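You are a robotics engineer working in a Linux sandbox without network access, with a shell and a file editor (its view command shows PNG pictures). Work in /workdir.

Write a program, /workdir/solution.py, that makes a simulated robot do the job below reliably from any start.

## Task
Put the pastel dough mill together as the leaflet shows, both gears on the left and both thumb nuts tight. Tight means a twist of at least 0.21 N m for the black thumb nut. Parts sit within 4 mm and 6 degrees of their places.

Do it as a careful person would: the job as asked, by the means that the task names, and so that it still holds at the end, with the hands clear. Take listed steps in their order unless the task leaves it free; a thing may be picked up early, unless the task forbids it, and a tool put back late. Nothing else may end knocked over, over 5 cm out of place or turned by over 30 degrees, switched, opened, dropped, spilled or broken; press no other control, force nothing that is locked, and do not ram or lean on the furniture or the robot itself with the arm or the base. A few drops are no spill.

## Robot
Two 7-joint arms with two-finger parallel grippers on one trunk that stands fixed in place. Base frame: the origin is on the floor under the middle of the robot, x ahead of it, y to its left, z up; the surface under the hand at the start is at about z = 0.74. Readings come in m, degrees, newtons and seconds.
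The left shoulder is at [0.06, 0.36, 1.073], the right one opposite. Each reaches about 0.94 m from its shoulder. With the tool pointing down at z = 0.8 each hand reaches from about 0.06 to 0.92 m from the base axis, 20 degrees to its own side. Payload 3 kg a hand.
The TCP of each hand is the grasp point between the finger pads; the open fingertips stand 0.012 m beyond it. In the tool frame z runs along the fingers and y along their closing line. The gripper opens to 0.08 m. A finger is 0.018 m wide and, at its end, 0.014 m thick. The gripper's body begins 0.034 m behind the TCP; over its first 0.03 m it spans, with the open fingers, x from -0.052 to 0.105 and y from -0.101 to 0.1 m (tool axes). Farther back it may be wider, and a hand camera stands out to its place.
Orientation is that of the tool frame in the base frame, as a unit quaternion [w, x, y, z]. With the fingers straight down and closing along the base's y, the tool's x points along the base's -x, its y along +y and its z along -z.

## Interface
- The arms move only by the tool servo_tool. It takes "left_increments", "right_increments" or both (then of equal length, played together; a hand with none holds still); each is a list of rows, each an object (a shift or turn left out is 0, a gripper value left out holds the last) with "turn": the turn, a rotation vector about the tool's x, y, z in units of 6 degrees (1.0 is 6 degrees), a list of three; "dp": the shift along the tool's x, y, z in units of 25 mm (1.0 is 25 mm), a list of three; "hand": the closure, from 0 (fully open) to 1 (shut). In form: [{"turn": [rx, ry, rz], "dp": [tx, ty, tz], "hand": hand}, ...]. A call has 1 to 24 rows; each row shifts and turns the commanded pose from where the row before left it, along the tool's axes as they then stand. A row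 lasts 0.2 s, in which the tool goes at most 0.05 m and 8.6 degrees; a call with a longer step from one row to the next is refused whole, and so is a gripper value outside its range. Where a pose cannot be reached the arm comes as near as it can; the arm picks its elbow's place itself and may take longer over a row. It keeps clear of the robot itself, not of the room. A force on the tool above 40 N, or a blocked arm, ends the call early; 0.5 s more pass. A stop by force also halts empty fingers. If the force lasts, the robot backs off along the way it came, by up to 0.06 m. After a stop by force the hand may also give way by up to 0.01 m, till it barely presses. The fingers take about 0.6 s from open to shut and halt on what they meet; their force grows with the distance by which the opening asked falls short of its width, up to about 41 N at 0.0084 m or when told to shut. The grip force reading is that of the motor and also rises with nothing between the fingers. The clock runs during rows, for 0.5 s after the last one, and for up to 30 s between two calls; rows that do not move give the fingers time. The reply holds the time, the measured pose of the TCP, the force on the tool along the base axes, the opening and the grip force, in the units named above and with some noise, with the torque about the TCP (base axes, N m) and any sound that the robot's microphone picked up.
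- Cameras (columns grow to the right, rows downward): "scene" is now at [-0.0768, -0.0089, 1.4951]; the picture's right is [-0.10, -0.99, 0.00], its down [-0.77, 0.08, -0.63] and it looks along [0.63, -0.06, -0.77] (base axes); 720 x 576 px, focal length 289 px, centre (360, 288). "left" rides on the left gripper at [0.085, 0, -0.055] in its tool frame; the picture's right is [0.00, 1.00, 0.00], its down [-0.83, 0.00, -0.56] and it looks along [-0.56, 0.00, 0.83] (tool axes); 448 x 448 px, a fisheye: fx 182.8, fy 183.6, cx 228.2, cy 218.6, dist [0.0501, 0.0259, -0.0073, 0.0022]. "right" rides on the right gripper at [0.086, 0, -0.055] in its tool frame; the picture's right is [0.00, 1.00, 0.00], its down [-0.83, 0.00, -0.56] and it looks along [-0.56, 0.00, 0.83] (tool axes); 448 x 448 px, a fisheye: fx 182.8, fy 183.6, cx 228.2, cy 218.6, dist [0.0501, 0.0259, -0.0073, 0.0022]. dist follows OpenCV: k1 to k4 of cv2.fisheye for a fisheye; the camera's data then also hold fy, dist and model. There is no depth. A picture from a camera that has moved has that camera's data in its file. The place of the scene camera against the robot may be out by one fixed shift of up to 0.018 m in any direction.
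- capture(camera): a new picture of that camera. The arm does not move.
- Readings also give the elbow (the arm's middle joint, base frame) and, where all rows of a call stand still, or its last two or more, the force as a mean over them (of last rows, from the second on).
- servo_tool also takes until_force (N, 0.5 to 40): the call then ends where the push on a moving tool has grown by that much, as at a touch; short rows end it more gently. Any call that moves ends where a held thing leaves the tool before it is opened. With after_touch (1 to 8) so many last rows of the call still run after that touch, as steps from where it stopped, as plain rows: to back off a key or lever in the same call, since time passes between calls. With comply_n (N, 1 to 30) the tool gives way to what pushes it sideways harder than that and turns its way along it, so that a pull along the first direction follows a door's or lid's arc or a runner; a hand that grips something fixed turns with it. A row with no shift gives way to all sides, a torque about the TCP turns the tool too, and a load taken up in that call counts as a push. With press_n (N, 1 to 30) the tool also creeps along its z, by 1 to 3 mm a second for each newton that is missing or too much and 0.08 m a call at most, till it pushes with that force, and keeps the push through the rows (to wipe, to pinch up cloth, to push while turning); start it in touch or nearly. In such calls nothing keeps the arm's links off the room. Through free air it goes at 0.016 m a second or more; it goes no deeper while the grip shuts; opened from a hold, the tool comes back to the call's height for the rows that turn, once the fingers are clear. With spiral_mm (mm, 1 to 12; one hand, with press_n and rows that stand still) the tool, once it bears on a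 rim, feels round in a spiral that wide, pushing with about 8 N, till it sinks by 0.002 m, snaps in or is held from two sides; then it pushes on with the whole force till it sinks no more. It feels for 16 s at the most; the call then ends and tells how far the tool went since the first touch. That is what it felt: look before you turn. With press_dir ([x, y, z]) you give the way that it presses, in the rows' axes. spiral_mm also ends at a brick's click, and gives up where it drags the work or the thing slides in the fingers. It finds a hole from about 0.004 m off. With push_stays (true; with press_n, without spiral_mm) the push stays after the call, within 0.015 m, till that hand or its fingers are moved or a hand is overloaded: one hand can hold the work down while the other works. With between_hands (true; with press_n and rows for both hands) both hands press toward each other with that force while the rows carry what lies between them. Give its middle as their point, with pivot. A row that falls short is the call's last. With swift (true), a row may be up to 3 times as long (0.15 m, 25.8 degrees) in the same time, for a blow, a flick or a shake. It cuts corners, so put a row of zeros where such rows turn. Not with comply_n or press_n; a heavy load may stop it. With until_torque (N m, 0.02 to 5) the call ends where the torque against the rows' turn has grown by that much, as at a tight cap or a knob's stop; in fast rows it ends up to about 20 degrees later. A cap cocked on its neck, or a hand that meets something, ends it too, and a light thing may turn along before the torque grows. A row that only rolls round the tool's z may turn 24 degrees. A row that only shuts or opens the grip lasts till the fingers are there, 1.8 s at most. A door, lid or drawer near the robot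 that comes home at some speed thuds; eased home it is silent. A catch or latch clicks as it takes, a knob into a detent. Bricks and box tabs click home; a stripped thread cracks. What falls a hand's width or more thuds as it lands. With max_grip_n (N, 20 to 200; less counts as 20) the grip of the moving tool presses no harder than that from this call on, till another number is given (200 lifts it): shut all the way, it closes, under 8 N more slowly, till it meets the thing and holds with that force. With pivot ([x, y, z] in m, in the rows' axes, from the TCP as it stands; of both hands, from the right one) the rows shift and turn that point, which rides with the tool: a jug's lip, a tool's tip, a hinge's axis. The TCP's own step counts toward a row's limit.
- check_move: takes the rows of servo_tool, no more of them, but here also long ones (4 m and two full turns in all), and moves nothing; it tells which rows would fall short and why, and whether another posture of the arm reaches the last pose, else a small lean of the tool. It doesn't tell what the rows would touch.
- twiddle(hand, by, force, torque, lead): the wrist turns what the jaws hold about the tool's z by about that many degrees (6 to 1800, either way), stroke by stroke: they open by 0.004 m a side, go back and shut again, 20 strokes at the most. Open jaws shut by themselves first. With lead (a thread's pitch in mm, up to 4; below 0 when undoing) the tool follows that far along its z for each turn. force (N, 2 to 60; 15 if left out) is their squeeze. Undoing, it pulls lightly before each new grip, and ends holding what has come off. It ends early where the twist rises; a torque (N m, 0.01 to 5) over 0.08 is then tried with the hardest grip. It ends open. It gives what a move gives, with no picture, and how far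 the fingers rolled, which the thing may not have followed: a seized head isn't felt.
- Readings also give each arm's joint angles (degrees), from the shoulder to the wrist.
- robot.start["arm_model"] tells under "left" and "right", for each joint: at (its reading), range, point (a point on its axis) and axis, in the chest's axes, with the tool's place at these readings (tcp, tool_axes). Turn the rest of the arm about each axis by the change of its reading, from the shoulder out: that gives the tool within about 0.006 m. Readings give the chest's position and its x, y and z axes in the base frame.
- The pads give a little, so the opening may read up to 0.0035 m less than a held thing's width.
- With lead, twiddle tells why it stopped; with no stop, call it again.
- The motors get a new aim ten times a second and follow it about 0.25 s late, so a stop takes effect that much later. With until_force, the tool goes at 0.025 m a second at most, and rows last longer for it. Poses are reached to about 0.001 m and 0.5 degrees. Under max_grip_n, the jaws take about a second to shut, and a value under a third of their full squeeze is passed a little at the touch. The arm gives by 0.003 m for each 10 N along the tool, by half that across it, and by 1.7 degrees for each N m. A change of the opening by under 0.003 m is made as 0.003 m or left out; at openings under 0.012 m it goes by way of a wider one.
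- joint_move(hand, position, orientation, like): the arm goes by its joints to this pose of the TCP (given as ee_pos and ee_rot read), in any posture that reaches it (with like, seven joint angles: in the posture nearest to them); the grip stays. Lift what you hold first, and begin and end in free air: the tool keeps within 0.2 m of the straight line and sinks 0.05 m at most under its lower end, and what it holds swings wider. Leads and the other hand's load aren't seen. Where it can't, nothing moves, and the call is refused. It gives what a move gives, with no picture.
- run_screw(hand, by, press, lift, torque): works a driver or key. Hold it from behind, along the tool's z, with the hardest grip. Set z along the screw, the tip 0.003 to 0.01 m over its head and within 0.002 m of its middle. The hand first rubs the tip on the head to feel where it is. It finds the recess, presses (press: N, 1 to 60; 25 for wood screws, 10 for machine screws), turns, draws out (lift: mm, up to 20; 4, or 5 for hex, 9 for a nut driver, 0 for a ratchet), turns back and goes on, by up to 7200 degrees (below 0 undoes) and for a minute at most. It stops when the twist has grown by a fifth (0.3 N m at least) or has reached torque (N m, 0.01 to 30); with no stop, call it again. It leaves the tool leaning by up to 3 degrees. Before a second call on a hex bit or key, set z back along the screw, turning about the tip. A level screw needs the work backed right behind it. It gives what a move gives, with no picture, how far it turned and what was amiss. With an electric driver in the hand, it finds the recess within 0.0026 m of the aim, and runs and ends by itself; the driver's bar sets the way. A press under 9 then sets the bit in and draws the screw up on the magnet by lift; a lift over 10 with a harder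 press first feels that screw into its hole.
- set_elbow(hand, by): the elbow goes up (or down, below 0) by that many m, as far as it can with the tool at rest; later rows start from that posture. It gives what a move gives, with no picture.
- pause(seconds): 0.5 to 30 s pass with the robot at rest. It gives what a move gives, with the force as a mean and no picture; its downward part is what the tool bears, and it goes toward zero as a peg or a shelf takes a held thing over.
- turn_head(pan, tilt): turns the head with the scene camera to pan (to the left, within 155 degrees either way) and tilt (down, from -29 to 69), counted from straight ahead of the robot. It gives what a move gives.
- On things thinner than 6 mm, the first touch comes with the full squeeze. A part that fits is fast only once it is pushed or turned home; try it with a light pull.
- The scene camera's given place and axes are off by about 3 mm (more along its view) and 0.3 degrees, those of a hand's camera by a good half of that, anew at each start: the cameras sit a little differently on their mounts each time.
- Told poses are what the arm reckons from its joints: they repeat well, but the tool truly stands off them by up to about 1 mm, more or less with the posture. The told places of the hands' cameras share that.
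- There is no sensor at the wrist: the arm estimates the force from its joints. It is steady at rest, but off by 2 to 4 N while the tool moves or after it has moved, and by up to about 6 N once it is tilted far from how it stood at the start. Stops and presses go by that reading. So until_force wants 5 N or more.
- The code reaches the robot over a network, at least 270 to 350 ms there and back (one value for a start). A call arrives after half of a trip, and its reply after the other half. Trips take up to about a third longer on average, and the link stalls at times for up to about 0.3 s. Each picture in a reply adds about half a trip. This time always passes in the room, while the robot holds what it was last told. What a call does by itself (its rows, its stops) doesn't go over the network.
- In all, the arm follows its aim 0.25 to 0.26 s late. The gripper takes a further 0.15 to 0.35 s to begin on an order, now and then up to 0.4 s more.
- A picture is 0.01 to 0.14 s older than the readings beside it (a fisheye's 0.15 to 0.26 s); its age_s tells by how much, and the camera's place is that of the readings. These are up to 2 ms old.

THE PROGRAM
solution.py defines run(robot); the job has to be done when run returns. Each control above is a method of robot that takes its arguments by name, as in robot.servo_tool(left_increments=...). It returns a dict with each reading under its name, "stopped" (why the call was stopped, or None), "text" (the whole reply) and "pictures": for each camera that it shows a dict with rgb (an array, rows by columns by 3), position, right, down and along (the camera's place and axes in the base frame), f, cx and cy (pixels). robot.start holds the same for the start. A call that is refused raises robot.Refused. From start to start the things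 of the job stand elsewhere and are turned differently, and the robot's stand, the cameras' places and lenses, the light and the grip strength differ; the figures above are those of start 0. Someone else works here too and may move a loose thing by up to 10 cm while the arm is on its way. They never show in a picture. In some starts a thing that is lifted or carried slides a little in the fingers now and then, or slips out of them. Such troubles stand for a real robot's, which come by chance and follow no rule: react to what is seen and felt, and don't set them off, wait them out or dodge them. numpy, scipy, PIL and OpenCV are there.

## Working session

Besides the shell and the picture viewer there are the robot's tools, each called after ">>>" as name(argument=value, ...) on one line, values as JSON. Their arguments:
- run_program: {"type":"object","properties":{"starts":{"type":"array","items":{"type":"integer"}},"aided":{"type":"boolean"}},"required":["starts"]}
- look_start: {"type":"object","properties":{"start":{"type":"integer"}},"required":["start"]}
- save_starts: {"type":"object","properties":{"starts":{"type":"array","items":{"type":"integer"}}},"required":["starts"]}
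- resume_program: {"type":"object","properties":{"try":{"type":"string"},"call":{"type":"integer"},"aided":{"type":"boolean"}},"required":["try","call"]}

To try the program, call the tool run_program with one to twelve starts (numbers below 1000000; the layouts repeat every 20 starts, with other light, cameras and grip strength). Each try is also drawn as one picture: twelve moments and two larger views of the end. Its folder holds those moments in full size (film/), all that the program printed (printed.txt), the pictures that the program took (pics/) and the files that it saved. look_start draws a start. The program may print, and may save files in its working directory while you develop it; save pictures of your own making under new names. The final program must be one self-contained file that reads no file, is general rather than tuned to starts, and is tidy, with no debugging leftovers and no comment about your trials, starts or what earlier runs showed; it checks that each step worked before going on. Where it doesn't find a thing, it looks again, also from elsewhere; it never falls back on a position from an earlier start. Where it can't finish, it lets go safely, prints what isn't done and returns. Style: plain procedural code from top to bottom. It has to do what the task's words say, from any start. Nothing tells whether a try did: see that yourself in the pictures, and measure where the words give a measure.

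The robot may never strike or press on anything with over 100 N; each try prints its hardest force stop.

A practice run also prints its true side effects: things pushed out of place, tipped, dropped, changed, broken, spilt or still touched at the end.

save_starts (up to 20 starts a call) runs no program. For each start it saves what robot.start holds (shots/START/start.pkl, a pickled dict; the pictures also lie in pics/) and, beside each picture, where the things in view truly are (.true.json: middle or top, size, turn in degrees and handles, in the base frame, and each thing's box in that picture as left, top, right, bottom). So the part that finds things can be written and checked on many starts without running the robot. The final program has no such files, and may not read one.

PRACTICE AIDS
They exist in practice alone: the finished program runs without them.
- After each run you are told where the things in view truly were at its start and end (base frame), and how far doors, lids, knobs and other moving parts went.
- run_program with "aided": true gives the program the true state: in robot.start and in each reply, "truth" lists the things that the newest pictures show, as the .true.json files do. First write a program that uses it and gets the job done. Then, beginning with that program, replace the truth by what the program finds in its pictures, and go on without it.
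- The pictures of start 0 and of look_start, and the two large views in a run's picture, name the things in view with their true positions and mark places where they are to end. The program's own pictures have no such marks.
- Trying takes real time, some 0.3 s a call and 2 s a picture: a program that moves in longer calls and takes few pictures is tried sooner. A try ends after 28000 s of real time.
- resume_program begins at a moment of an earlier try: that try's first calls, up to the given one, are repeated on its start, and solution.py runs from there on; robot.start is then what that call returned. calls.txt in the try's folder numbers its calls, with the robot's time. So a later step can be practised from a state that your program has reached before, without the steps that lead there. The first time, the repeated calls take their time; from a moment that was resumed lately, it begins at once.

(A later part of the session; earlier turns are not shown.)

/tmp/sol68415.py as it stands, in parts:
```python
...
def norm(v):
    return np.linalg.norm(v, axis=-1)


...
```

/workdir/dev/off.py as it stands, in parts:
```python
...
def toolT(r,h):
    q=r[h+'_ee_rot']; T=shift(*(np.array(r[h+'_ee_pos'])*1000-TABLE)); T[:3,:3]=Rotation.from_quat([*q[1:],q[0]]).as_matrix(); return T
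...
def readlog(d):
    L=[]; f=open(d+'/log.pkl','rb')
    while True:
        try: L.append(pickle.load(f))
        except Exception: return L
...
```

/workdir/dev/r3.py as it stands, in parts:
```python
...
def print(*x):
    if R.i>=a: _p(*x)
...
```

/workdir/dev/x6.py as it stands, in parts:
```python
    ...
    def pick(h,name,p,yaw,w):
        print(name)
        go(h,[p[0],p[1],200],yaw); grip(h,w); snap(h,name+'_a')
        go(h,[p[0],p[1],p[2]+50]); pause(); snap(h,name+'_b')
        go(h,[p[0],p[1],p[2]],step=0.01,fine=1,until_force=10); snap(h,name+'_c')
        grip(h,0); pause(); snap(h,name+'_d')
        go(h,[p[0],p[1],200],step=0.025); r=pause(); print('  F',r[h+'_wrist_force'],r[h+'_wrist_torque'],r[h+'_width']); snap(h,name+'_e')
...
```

View /workdir/viz/c.png

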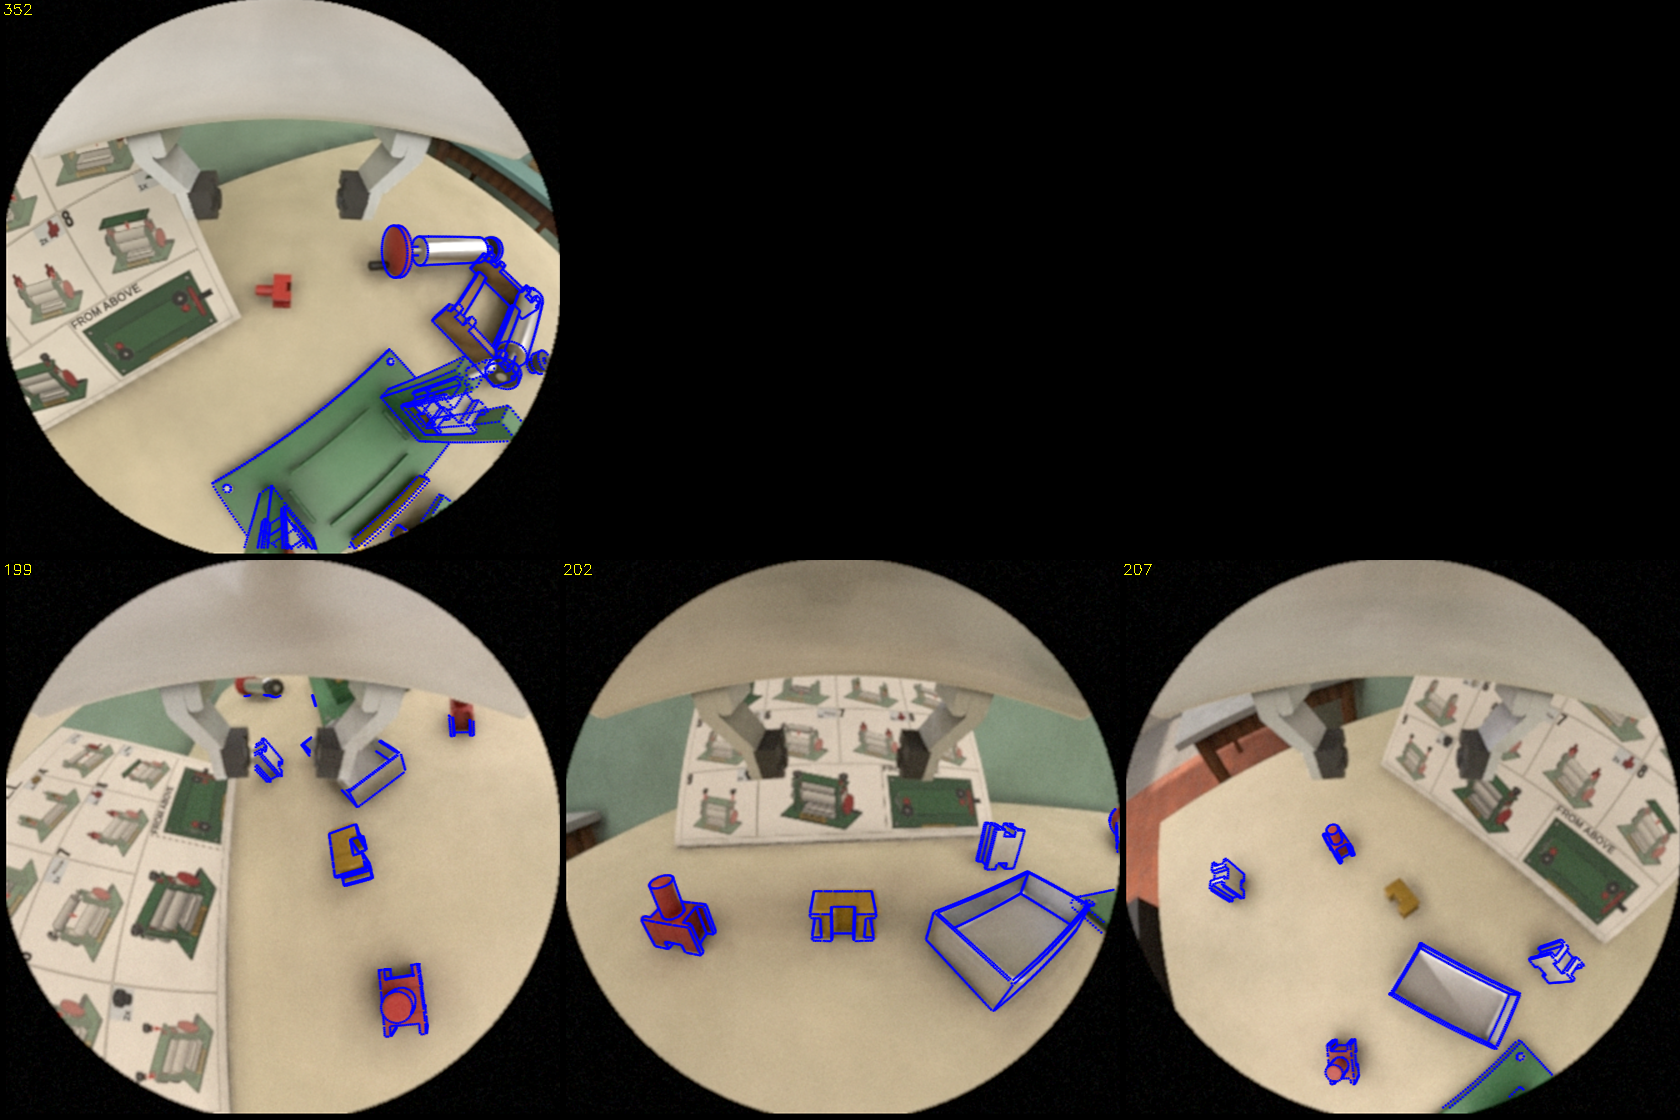

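```bash
cd /workdir; cat > /tmp/tw.py <<'EOF'
exec(open('/workdir/dev/off.py').read())
import collections
snd=collections.Counter()
for d in sys.argv[1:]:
    L=readlog(d); out=[]; tot=0
    for i,(n,k,r) in enumerate(L):
        if isinstance(r,str): continue
        for key in r:
            if 'sound' in key or 'heard' in key or 'microph' in key: snd[(n,key,str(r[key])[:60])]+=1
        if n=='twiddle':
            tot+=r.get('fingers rolled',0)
            if r.get('stopped'): out.append('%d(%s)'%(tot,r['stopped'][26:40] if 'twist' in r['stopped'] else r['stopped'][-12:])); tot=0; last=r
    print(d[-11:],*out)
print(snd); print(last['text'][-330:])
EOF
python3 /tmp/tw.py runs/017* runs/018*
```

```text
017_start63 2147(e to the torqu) 2171(e to the torqu)
017_start64 2171(e to the torqu) 2170(e to the torqu)
017_start65 2155(e to the torqu) 2170(e to the torqu)
017_start66
017_start67 2147(e to the torqu) 2155(e to the torqu)
017_start70 2157(e to the torqu) 2161(e to the torqu)
017_start71 2141(e to the torqu) 2161(e to the torqu)
017_start72 2157(e to the torqu) 2157(e to the torqu)
017_start74 2156(e to the torqu) 2151(e to the torqu)
017_start77 2230(e to the torqu) 2176(e to the torqu)
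017_start78 2150(e to the torqu) 2175(e to the torqu)
017_start80 2166(e to the torqu) 2146(e to the torqu)
018_start65 2154(e to the torqu) 2147(e to the torqu)
018_start66 2151(e to the torqu) 2314(e to the torqu)
018_start67 2147(e to the torqu) 2156(e to the torqu)
018_start81 2631(e to the torqu) 2170(e to the torqu)
018_start82 2147(e to the torqu) 2170(e to the torqu)
018_start83 2165(e to the torqu) 2147(e to the torqu)
018_start88 2161(e to the torqu) 2160(e to the torqu)
018_start89 0(hold nothing) 0(hold nothing) 0(hold nothing) 0(hold nothing) 2166(e to the torqu) 2161(e to the torqu)
018_start93 2218(e to the torqu) 2154(e to the torqu)
018_start95 2150(e to the torqu) 2154(e to the torqu)
018_start96 2140(e to the torqu) 2152(e to the torqu)
018_start99 2150(e to the torqu)
Counter({('servo_tool', 'heard', 'thud'): 4, ('servo_tool', 'heard', 'thud, thud'): 1})
ight_joint angles: [-31.8, -21.9, -5.1, 138.4, -2.0, 63.2, -35.4]
right_elbow: [0.0208, -0.3441, 1.3972]
chest position: [0.0001, -0.0, 1.0732]
chest axes: [[1.0, 0.0, 0.0], [0.0, 1.0, 0.0], [0.0, 0.0, 1.0]]
head pan, tilt: [-2.3, 54.3]
fingers rolled: 260.0
strokes: 4
stopped: the twist at the wrist rose to the torque asked for
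```

```bash
cd /workdir; cat > /tmp/sl.py <<'EOF'
exec(open('/workdir/dev/off.py').read())
for d in sys.argv[1:]:
    try: L=readlog(d)
    except Exception: continue
    rd={}; pick=None
    for i,(n,k,r) in enumerate(L):
        if isinstance(r,str): continue
        rd.update(r)
        h=next((x.split('_')[0] for x in k if x.endswith('increments')),None)
        if h and n=='servo_tool' and k[h+'_increments'][0].get('hand')==1: pick=(toolT(rd,h)[:3,3],rd[h+'_width'])
        if h and 'left the tool' in (r.get('stopped') or '') and pick:
            p=toolT(rd,h)[:3,3]; print(d[-11:],'w%.0f'%(pick[1]*1000),'xy %.0f dz %.0f'%(norm((p-pick[0])[:2]),p[2]-pick[0][2]),end=' | ')
EOF
python3 /tmp/sl.py runs/01[0-8]* runs/02[0-2]*
```

```text
012_start20 w39 xy 9 dz 121 | 012_start25 w56 xy 79 dz 44 | 012_start25 w56 xy 27 dz 99 | 012_start25 w56 xy 42 dz 120 | 012_start25 w56 xy 26 dz 99 | 012_start27 w21 xy 1 dz 68 | 012_start33 w36 xy 1 dz 94 | 013_start25 w13 xy 23 dz 45 | 013_start28 w21 xy 133 dz 16 | 013_start28 w36 xy 63 dz 27 | 013_start33 w40 xy 11 dz 82 | 013_start33 w58 xy 8 dz 80 | 013_start38 w40 xy 154 dz 80 | 013_start38 w13 xy 83 dz 30 | 013_start38 w13 xy 24 dz 59 | 014_start47 w21 xy 70 dz 16 | 014_start49 w21 xy 14 dz 19 | 014_start51 w21 xy 57 dz 111 | 014_start51 w21 xy 159 dz 56 | 014_start54 w21 xy 42 dz 55 | 014_start54 w21 xy 144 dz 71 | 014_start54 w13 xy 224 dz 41 | 015_start61 w21 xy 50 dz 95 | 015_start61 w13 xy 67 dz 15 | 015_start63 w58 xy 31 dz 127 | 015_start65 w39 xy 1 dz 95 | 015_start65 w21 xy 86 dz 129 | 015_start65 w21 xy 423 dz 160 | 015_start67 w39 xy 99 dz 58 | 017_start63 w58 xy 160 dz 78 | 017_start64 w40 xy 1 dz 87 | 017_start65 w30 xy 25 dz 29 | 017_start67 w21 xy 146 dz 172 | 017_start67 w36 xy 15 dz 36 | 017_start67 w58 xy 1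 dz 70 | 017_start72 w21 xy 52 dz 28 | 017_start72 w31 xy 517 dz 82 | 017_start77 w56 xy 27 dz 54 | 017_start77 w21 xy 1 dz 86 | 017_start78 w21 xy 90 dz 165 | 018_start67 w21 xy 208 dz 129 | 018_start83 w21 xy 24 dz 28 | 018_start99 w31 xy 31 dz 26 | 020_start21 w31 xy 219 dz 170 | 020_start28 w31 xy 274 dz 171 | 020_start32 w31 xy 286 dz 162 | 020_start36 w31 xy 266 dz 182 | 020_start38 w31 xy 371 dz 182 | 022_start30 w21 xy 128 dz 172 | 022_start34 w21 xy 24 dz 50 | 
```

```bash
cd /workdir && ls && cat build.sh && wc -l src/*.py && cat src/a_shapes.py src/b_pictures.py
```

```text
__pycache__
build.sh
dev
old
pics
runs
shots
solution.py
src
start0
viz
#!/bin/bash
# build.sh [extra files...]  -> solution.py
cd /workdir; cat src/*.py "$@" > solution.py; python3 -m py_compile solution.py && wc -l solution.py
  226 src/a_shapes.py
  164 src/b_pictures.py
  261 src/c_matching.py
  206 src/e_moving.py
  148 src/f_stock.py
  167 src/g_grasps.py
  238 src/h_handling.py
   78 src/i_job.py
 1488 total
"""Puts the pastel dough mill together in the order of its leaflet.

Lengths are in mm and angles in degrees. Poses are 4 x 4 matrices in the robot's base frame, with z counted
from the table top. Things are found by matching their shapes to the pictures of the two hand cameras.
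"""
from functools import lru_cache
from itertools import product
from types import SimpleNamespace

import cv2
import numpy as np
from scipy.spatial.transform import Rotation

TABLE = np.array([0.0, 0.0, 740.0])
X, Y, Z = np.eye(3)
NUT_TORQUE, NUT_PITCH, FIRST_TURN = 0.3, 1.25, 54
S = SimpleNamespace()


# ---------------------------------------------------------------- poses

def shift(x=0.0, y=0.0, z=0.0):
    T = np.eye(4)
    T[:3, 3] = x, y, z
    return T


def turn(vector):
    """The turn about a vector by as many degrees as it is long."""
    T = np.eye(4)
    T[:3, :3] = cv2.Rodrigues(np.radians(np.array(vector, float)))[0]
    return T


def turn_of(T):
    return np.degrees(Rotation.from_matrix(T[:3, :3]).as_rotvec())


def inv(T):
    return np.linalg.inv(T)


def carry(T, points):
    return points @ T[:3, :3].T + T[:3, 3]


def norm(v):
    return np.linalg.norm(v, axis=-1)


def angle(a, b):
    return np.degrees(np.arccos(np.clip(a @ b / norm(a) / norm(b), -1, 1)))


DOWN = turn(180 * Y)


# ---------------------------------------------------------------- shapes

GREEN, RED, GOLD, BLACK, PALE, WOOD, STEEL, BARE, HOLE, SPACE = range(10)
SIGNS = list(product((-1, 1), repeat=2))


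def box(colour, xs, ys, zs):
    """A solid is (colour, the axis about which it is round, its low corner, its high corner)."""
    spans = np.array([sorted(s) if np.ndim(s) else (-s, s) for s in (xs, ys, zs)], float)
    return colour, None, spans[:, 0], spans[:, 1]


def rod(colour, axis, span, radius, centre=(0, 0)):
    spans = [(c - radius, c + radius) for c in centre]
    spans.insert(axis, span)
    return (colour, axis) + box(colour, *spans)[2:]


def block(colour, height, bridge):
    return ([box(colour, 6.5, 10.5, bridge)]
            + [box(colour, (6.5 * s, 12.5 * s), 10.5, (0, height)) for s in (-1, 1)]
            + [box(colour, (12.5 * s, 18 * s), (7.5 * t, 10.5 * t), (0, height)) for s, t in SIGNS])


def roller(end):
    return [rod(STEEL, 0, (-61, 61), 20), rod(STEEL, 0, (-90, end), 6), rod(BLACK, 0, (-99, -90), 20)]


SHAPES = {
    'frame': [box(GREEN, 62, 115, (0, 8)), box(GOLD, (-61, -57.5), 45, (8, 24))]
    + [box(GREEN, (13.5 * s, 31.5 * s), (68.5 * t, 81.5 * t), (8, 128)) for s, t in SIGNS]
    + [box(GREEN, 13.5, (68.5 * s, 81.5 * s), (8, 40)) for s in (-1, 1)]
    + [rod(STEEL, 2, (128, 144.5), 3.7, (-22 * s, 75 * s)) for s in (-1, 1)]
    + [rod(STEEL, 2, (8, 9), 3.6, (51.3 * s, 104.7 * t)) for s, t in SIGNS],
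    'leaflet': [box(PALE, 210, (0, 298), (-1, 0))]
    + [box(SPACE, 212, (13 * k, 298 - 29 * k), (-25 * k - 25, -25 * k - 1)) for k in range(7)],
    'roller rest': [box(WOOD, (69 * s, 81 * s), 62, (0, 34)) for s in (-1, 1)]
    + [box(WOOD, 69, (32 * s, 48 * s), (0, 8)) for s in (-1, 1)]
    + [box(WOOD, (69 * s, 81 * s), (y * t, (y + 9) * t), (34, 43)) for s, t in SIGNS for y in (24, 47)],
    'plate rest': [box(WOOD, (34 * s, 46 * s), 40, (0, 14)) for s in (-1, 1)] + [box(WOOD, 34, 12, (0, 4))],
    'flour pan': [box(PALE, 55, 28, (0, 1.5))]
    + [box(PALE, 55, (26.5 * s, 28 * s), (1.5, 22)) for s in (-1, 1)]
    + [box(PALE, (53.5 * s, 55 * s), 26.5, (1.5, 22)) for s in (-1, 1)],
    'bottom bearing': block(GOLD, 22, (0, 15.5)),
    'spacer block': block(PALE, 42, (6.5, 35.5)),
    'top bearing': block(RED, 22, (6.5, 22)) + [rod(RED, 2, (22, 43), 7)],
    'plain roller': roller(87),
    'hand wheel roller': roller(96) + [rod(RED, 0, (96, 103.5), 34.5), rod(SPACE, 0, (103.5, 134), 29)],
    'top plate': [box(GREEN, 92, 29, (0, 8))]
    + [rod(HOLE, 2, (0, 8), 8.7, (75 * s, 0)) for s in (-1, 1)]
    + [rod(HOLE, 2, (0, 8), 4.5, (75 * s, 22 * s)) for s in (-1, 1)],
    'thumb nut': [rod(BLACK, 2, (0, 12), 10.5), rod(BLACK, 2, (12, 25), 15.4), rod(HOLE, 2, (0, 25), 4)],
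}
ROLLERS = ('plain roller', 'hand wheel roller')
BLOCKS = ('bottom bearing', 'spacer block', 'top bearing')
PALM = [box(SPACE, 22, 101.5, (-70, -34)), box(SPACE, 32, 104, (-105, -70)), box(SPACE, (-52, -22), 16, (-80, -34))]
WRIST = [box(SPACE, (77, 108), 12, (-80, -60)), box(SPACE, (84, 103), 12, (-60, -50)),
         box(SPACE, (30, 77), 4, (-97, -71)), rod(SPACE, 2, (-130, -100), 46), rod(SPACE, 2, (-260, -130), 56)]
WRIST_JOINT = rod(SPACE, 1, (-60, 130), 52, (88, -207))


def fingers(opening):
    steps = ((0, 14, 12, -6), (0, 20, -6, -16), (4, 27, -16, -34))
    return [box(SPACE, 9, ((opening / 2 + a) * s, (opening / 2 + b) * s), (z0, z1))
            for a, b, z0, z1 in steps for s in (-1, 1)]


def seen_solids(kind):
    return [s for s in SHAPES[kind] if s[0] < HOLE]


def inside(solids, points):
    found = np.zeros(len(points), bool)
    for _, axis, lo, hi in solids:
        u = (2 * points - lo - hi) / (hi - lo)
        found |= (np.abs(u).max(1) < 1) & (axis is None or (u * u).sum(1) - u[:, axis] ** 2 < 1)
    return found


def crossing(solid, start, way, slack=0.0):
    """At which multiples of way the lines from start enter and leave a solid."""
    _, axis, lo, hi = solid
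    half = ((hi - lo) / 2 - slack).astype(way.dtype)
    start = (start - (lo + hi) / 2).astype(way.dtype)
    enter, leave = -np.inf, np.inf
    for k in range(3) if axis is None else (axis,):
        rate = 1 / (way[..., k] + 1e-9)
        middle, reach = -start[..., k] * rate, half[k] * np.abs(rate)
        enter, leave = np.maximum(enter, middle - reach), np.minimum(leave, middle + reach)
    if axis is not None:
        i, j = (axis + 1) % 3, (axis + 2) % 3
        square = way[..., i] ** 2 + way[..., j] ** 2 + 1e-12
        middle = -(start[..., i] * way[..., i] + start[..., j] * way[..., j]) / square
        gap = middle ** 2 - (start[..., i] ** 2 + start[..., j] ** 2 - half[i] ** 2) / square
        reach = np.sign(gap) * np.sqrt(np.abs(gap))
        enter, leave = np.maximum(enter, middle - reach), np.minimum(leave, middle + reach)
    return enter, leave


def skin(solid, step):
    """Points all over the surface of a solid."""
    _, axis, lo, hi = solid
    lines = [np.linspace(-1, 1, int(np.ceil(size / step)) + 1) for size in hi - lo]
    u = np.vstack([np.stack(np.meshgrid(*[(-1, 1) if i == k else lines[i] for i in range(3)]), -1).reshape(-1, 3)
                   for k in range(3)])
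    if axis is not None:
        across = np.arange(3) != axis
        u[:, across] /= np.maximum(norm(u[:, across]), 1)[:, None]
    return (lo + hi) / 2 + np.unique(u, axis=0) * (hi - lo) / 2


@lru_cache(None)
def cloud(kind, step):
    return np.vstack([skin(s, step * (3 if kind == 'leaflet' else 1)) for s in SHAPES[kind] if s[0] != HOLE])


@lru_cache(None)
def middle(kind):
    points = np.vstack([s[2:] for s in seen_solids(kind)])
    return (points.min(0) + points.max(0)) / 2


@lru_cache(None)
def extent(kind):
    return norm(np.ptp(np.vstack([s[2:] for s in seen_solids(kind)]), axis=0))


@lru_cache(None)
def creases(kind):
    """Points 1 mm apart along the sharp edges of a shape, each with the direction of its edge."""
    found = []
    for colour, axis, lo, hi in SHAPES[kind]:
        for k in () if colour == SPACE else range(3) if axis is None else (axis,):
            way, a, b = np.roll(np.eye(3), -k, 0)
            centre, half = (lo + hi) / 2, (hi - lo) / 2
            if axis is None:
                for s, t in SIGNS:
                    points = centre + half * (s * a + t * b) + np.outer(np.arange(0.7 - half[k], half[k] - 0.5), way)
                    filled = sum(inside(seen_solids(kind), points + 0.15 * (i * a + j * b)) for i, j in SIGNS)
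                    found += [np.r_[p, way] for p in points[filled % 2 == 1]]
            else:
                radius = half @ a
                for s, t in product((-1, 1), np.arange(0, 2 * np.pi, 1 / radius)):
                    out = np.cos(t) * a + np.sin(t) * b
                    point = centre + s * half * way + radius * out
                    if colour != HOLE or s > 0 or kind == 'thumb nut':
                        found.append(np.r_[point, np.cross(way, out)])
    return np.array(found)


def outline(kind, eye, stride):
    """The edge points of a shape that an eye sees, with their directions, in the shape's own frame."""
    found = [creases(kind)[::stride]]
    for _, axis, lo, hi in seen_solids(kind):
        if axis is not None:
            way, a, b = np.roll(np.eye(3), -axis, 0)
            centre, half = (lo + hi) / 2, (hi - lo) / 2
            u, v = (eye - centre) @ a, (eye - centre) @ b
            along = np.outer(np.arange(0.7 - half[axis], half[axis] - 0.5, stride), way)
            for s in (-1, 1):
                t = np.arctan2(v, u) + s * np.arccos(min(1, half @ a / np.hypot(u, v)))
                points = centre + along + half @ a * (np.cos(t) * a + np.sin(t) * b)
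                found.append(np.c_[points, np.tile(way, (len(points), 1))])
    found = np.vstack(found)
    clear = np.ones(len(found), bool)
    for solid in seen_solids(kind):
        enter, leave = crossing(solid, found[:, :3], eye - found[:, :3], 0.08)
        clear &= leave <= np.maximum(enter, 0)
    return found[clear, :3], found[clear, 3:]


# ---------------------------------------------------------------- pictures

FAR = 1e4


def grid(centre, reach, step, heights=(0,)):
    lines = [np.arange(c - r, c + r + 1e-6, step) for c, r in zip(centre, np.broadcast_to(reach, 2))]
    return np.stack(np.meshgrid(*lines, heights), -1).reshape(-1, 3).astype(float)


def bend(lens, theta):
    return theta * np.polyval(np.r_[lens['dist'][::-1], 1].astype(theta.dtype), theta * theta)


def pixel_rays(lens):
    rows, cols = np.indices(lens['rgb'].shape[:2])
    x, y = (cols - lens['cx']) / lens['f'], (rows - lens['cy']) / lens['fy']
    radius = np.hypot(x, y) + 1e-9
    thetas = np.linspace(0, 1.6, 800)
    theta = np.interp(radius, bend(lens, thetas), thetas)
    return np.dstack([np.sin(theta) * x / radius, np.sin(theta) * y / radius, np.cos(theta)]).astype(np.float32)


def camera(view):
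    return view['tool'] @ S.mount[view['hand']]


def project(view, points):
    """The pixels of points and their distances from the camera."""
    lens = view['lens']
    q = carry(inv(camera(view)).astype(points.dtype), points)
    radius = np.hypot(q[..., 0], q[..., 1]) + 1e-6
    scale = bend(lens, np.minimum(np.arctan2(radius, q[..., 2]), 1.6)) / radius
    pixels = np.stack([lens['f'] * scale * q[..., 0] + lens['cx'], lens['fy'] * scale * q[..., 1] + lens['cy']], -1)
    return pixels, np.hypot(radius, q[..., 2])


def lookup(image, pixels):
    cols = np.clip(pixels[..., 0] + 0.5, 0, image.shape[1] - 1).astype(np.int32)
    rows = np.clip(pixels[..., 1] + 0.5, 0, image.shape[0] - 1).astype(np.int32)
    return image[rows, cols]


def render(view, solids, T):
    """For each pixel the distance to the solids at pose T, and their colour there."""
    depth = np.full(view['rays'].shape[:2], FAR, np.float32)
    colours = np.full(depth.shape, -1, np.int8)
    eye = inv(T) @ camera(view)
    lattice = np.array(list(product(np.linspace(0, 1, 4), repeat=3)))
    for solid in solids:
        pixels = project(view, carry(T, solid[2] + lattice * (solid[3] - solid[2])))[0]
        pad = 2 + 0.05 * np.ptp(pixels, axis=0)
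        (x0, y0), (x1, y1) = np.maximum([pixels.min(0) - pad, pixels.max(0) + pad], 0).astype(int)
        window = np.s_[y0:y1, x0:x1]
        enter, leave = crossing(solid, eye[:3, 3], view['rays'][window] @ eye[:3, :3].T.astype(np.float32))
        hit = (enter < leave) & (enter > 0) & (enter < depth[window])
        depth[window][hit], colours[window][hit] = enter[hit], solid[0]
    return depth, colours


def grow(image, pixels):
    return cv2.dilate(image, cv2.getStructuringElement(cv2.MORPH_ELLIPSE, (2 * pixels + 1,) * 2))


def band(value, *corners):
    """Rises from 0 to 1 between the first two corners, and falls again between the last two."""
    return np.interp(value, corners, (0, 1, 1, 0)).astype(np.float32)


def colour_maps(view):
    """How much each pixel looks like each colour, judged against the table top as this camera sees it."""
    tone = np.log(cv2.GaussianBlur(view['rgb'], (0, 0), 0.5) + 6)
    if view['hand'] not in S.table_tone:
        pixels, distance = project(view, grid((550, 0), (170, 520), 10))
        S.table_tone[view['hand']] = np.median(lookup(tone, pixels)[distance < lookup(view['free'], pixels)], axis=0)
    tone -= S.table_tone[view['hand']]
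    tone = np.dstack([tone.mean(2), tone[..., 0] - tone[..., 1], tone[..., 1] - tone[..., 2]])
    near_table = (tone[..., 0] > -0.6) & (np.abs(tone[..., 1]) < 0.06) & (np.abs(tone[..., 2]) < 0.065)
    sums = np.dstack([tone, np.ones_like(tone[..., 0])]) * (near_table & (view['free'] == FAR))[..., None]
    sums = cv2.resize(cv2.GaussianBlur(sums[::4, ::4], (0, 0), 6), tone.shape[1::-1])
    light, red, yellow = np.moveaxis(tone - sums[..., :3] / (sums[..., 3:] + 0.03), -1, 0)
    grey = band(red, -0.22, -0.12, 0.08, 0.18)
    bare = band(red, -0.08, -0.04, 0.04, 0.08) * band(yellow, -0.06, -0.03, 0.05, 0.1) * band(light, -0.7, -0.4, 0.2, 0.4)
    return np.dstack([
        band(red, -9, -8, -0.26, -0.12),
        band(red, 0.3, 0.48, 8, 9),
        band(yellow, 0.25, 0.4, 8, 9) * band(red, -0.15, 0, 0.4, 0.55),
        band(light, -9, -8, -0.6, -0.3) * grey * band(yellow + 0.15 * light, -9, -8, -0.13, -0.07),
        band(yellow, -9, -8, -0.06, -0.02) * grey * band(light, -1.0, -0.6, 8, 9),
        band(red, 0.05, 0.12, 0.3, 0.42) * band(yellow, 0.03, 0.1, 0.36, 0.5),
        1 - bare,
        bare])


def told_pose(picture):
    T = shift(*(np.array(picture['position']) * 1000 - TABLE))
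    T[:3, :3] = Rotation.from_matrix(np.c_[picture['right'], picture['down'], picture['along']]).as_matrix()
    return T


def make_view(hand, picture, tool, opening):
    """A picture with the pose of its hand, with how far each pixel sees past that hand, and with its colours."""
    if hand not in S.rays:
        S.rays[hand] = pixel_rays(picture)
    rgb = cv2.GaussianBlur(picture['rgb'].astype(np.float32), (0, 0), 0.5)
    view = dict(hand=hand, lens=picture, tool=tool, rays=S.rays[hand], rgb=rgb)
    depth = render(view, PALM + fingers(opening), tool)[0]
    depth[view['rays'][..., 2] < 0.43] = depth[[0, -1]] = depth[:, [0, -1]] = 0
    view['free'] = -grow(-depth, 3)
    view['colours'] = colour_maps(view)
    return view


def among(views, things):
    """Copies of the views in which these things hide what is behind them and account for their own colours."""
    views = [dict(view, free=view['free'].copy(), colours=view['colours'].copy()) for view in views]
    for view, thing in product(views, things):
        depth, colours = render(view, seen_solids(thing.kind), thing.pose)
        view['free'] = np.minimum(view['free'], -grow(-depth, 1))
        for colour in np.unique(colours[depth < FAR]):
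            view['colours'][grow((colours == colour).astype(np.uint8), 2) > 0, colour] = np.nan
        depth = np.minimum(depth, render(view, [s for s in SHAPES[thing.kind] if s[0] == SPACE], thing.pose)[0])
        rows, cols = np.nonzero(grow((depth < FAR).astype(np.uint8), 2))
        shiny = (PALE, BLACK) * (thing.kind in ('flour pan',) + ROLLERS)
        view['colours'][rows[:, None], cols[:, None], range(BARE) if thing.kind == 'leaflet' else (STEEL,) + shiny] = np.nan
    return views


def agreement(views, points, colours):
    """How well the views show these colours at these points; where they hardly show a point, a third."""
    total = weight = 0
    for view in views:
        pixels, distance = project(view, points.astype(np.float32))
        cols, rows = np.moveaxis(np.clip(pixels + 0.5, 0, len(view['free']) - 1).astype(np.int32), -1, 0)
        value = view['colours'][rows, cols, colours]
        share = ((distance < view['free'][rows, cols] + 3) & (value >= 0)) / distance ** 2
        total, weight = total + share * np.nan_to_num(value), weight + share
    return (total + 1e-6 / 3) / (weight + 1e-6)


def find_table(views):
    """The outline of the table top."""
    spots = grid((600, 0), (500, 800), 5)
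    bare = agreement(views, spots, BARE).reshape(321, 201) > 0.65
    bare = cv2.morphologyEx(bare.astype(np.uint8), cv2.MORPH_OPEN, np.ones((5, 5)))
    _, patches, sizes, _ = cv2.connectedComponentsWithStats(bare)
    large = (patches > 0) & (sizes[patches, cv2.CC_STAT_AREA] > 1500)
    return cv2.approxPolyDP(cv2.convexHull(spots[large.ravel(), :2].astype(np.float32)), 4, True)[:, 0]


def on_table(points, margin=0.0):
    sides = np.roll(S.table, -1, 0) - S.table
    inward = sides[:, ::-1] * (-1, 1) / norm(sides)[:, None]
    return (points[..., :2] @ inward.T - (S.table * inward).sum(1)).min(-1) > margin


def blank_surroundings(view):
    """Takes the colours of floor and walls out of a view."""
    eye = camera(view)
    ways = view['rays'] @ eye[:3, :3].T
    off = ~on_table(eye[:3, 3] + ways * (eye[2, 3] / np.maximum(-ways[..., 2:], 1e-3)), 3)
    return dict(view, colours=np.where(off[..., None], np.nan, view['colours']))
```

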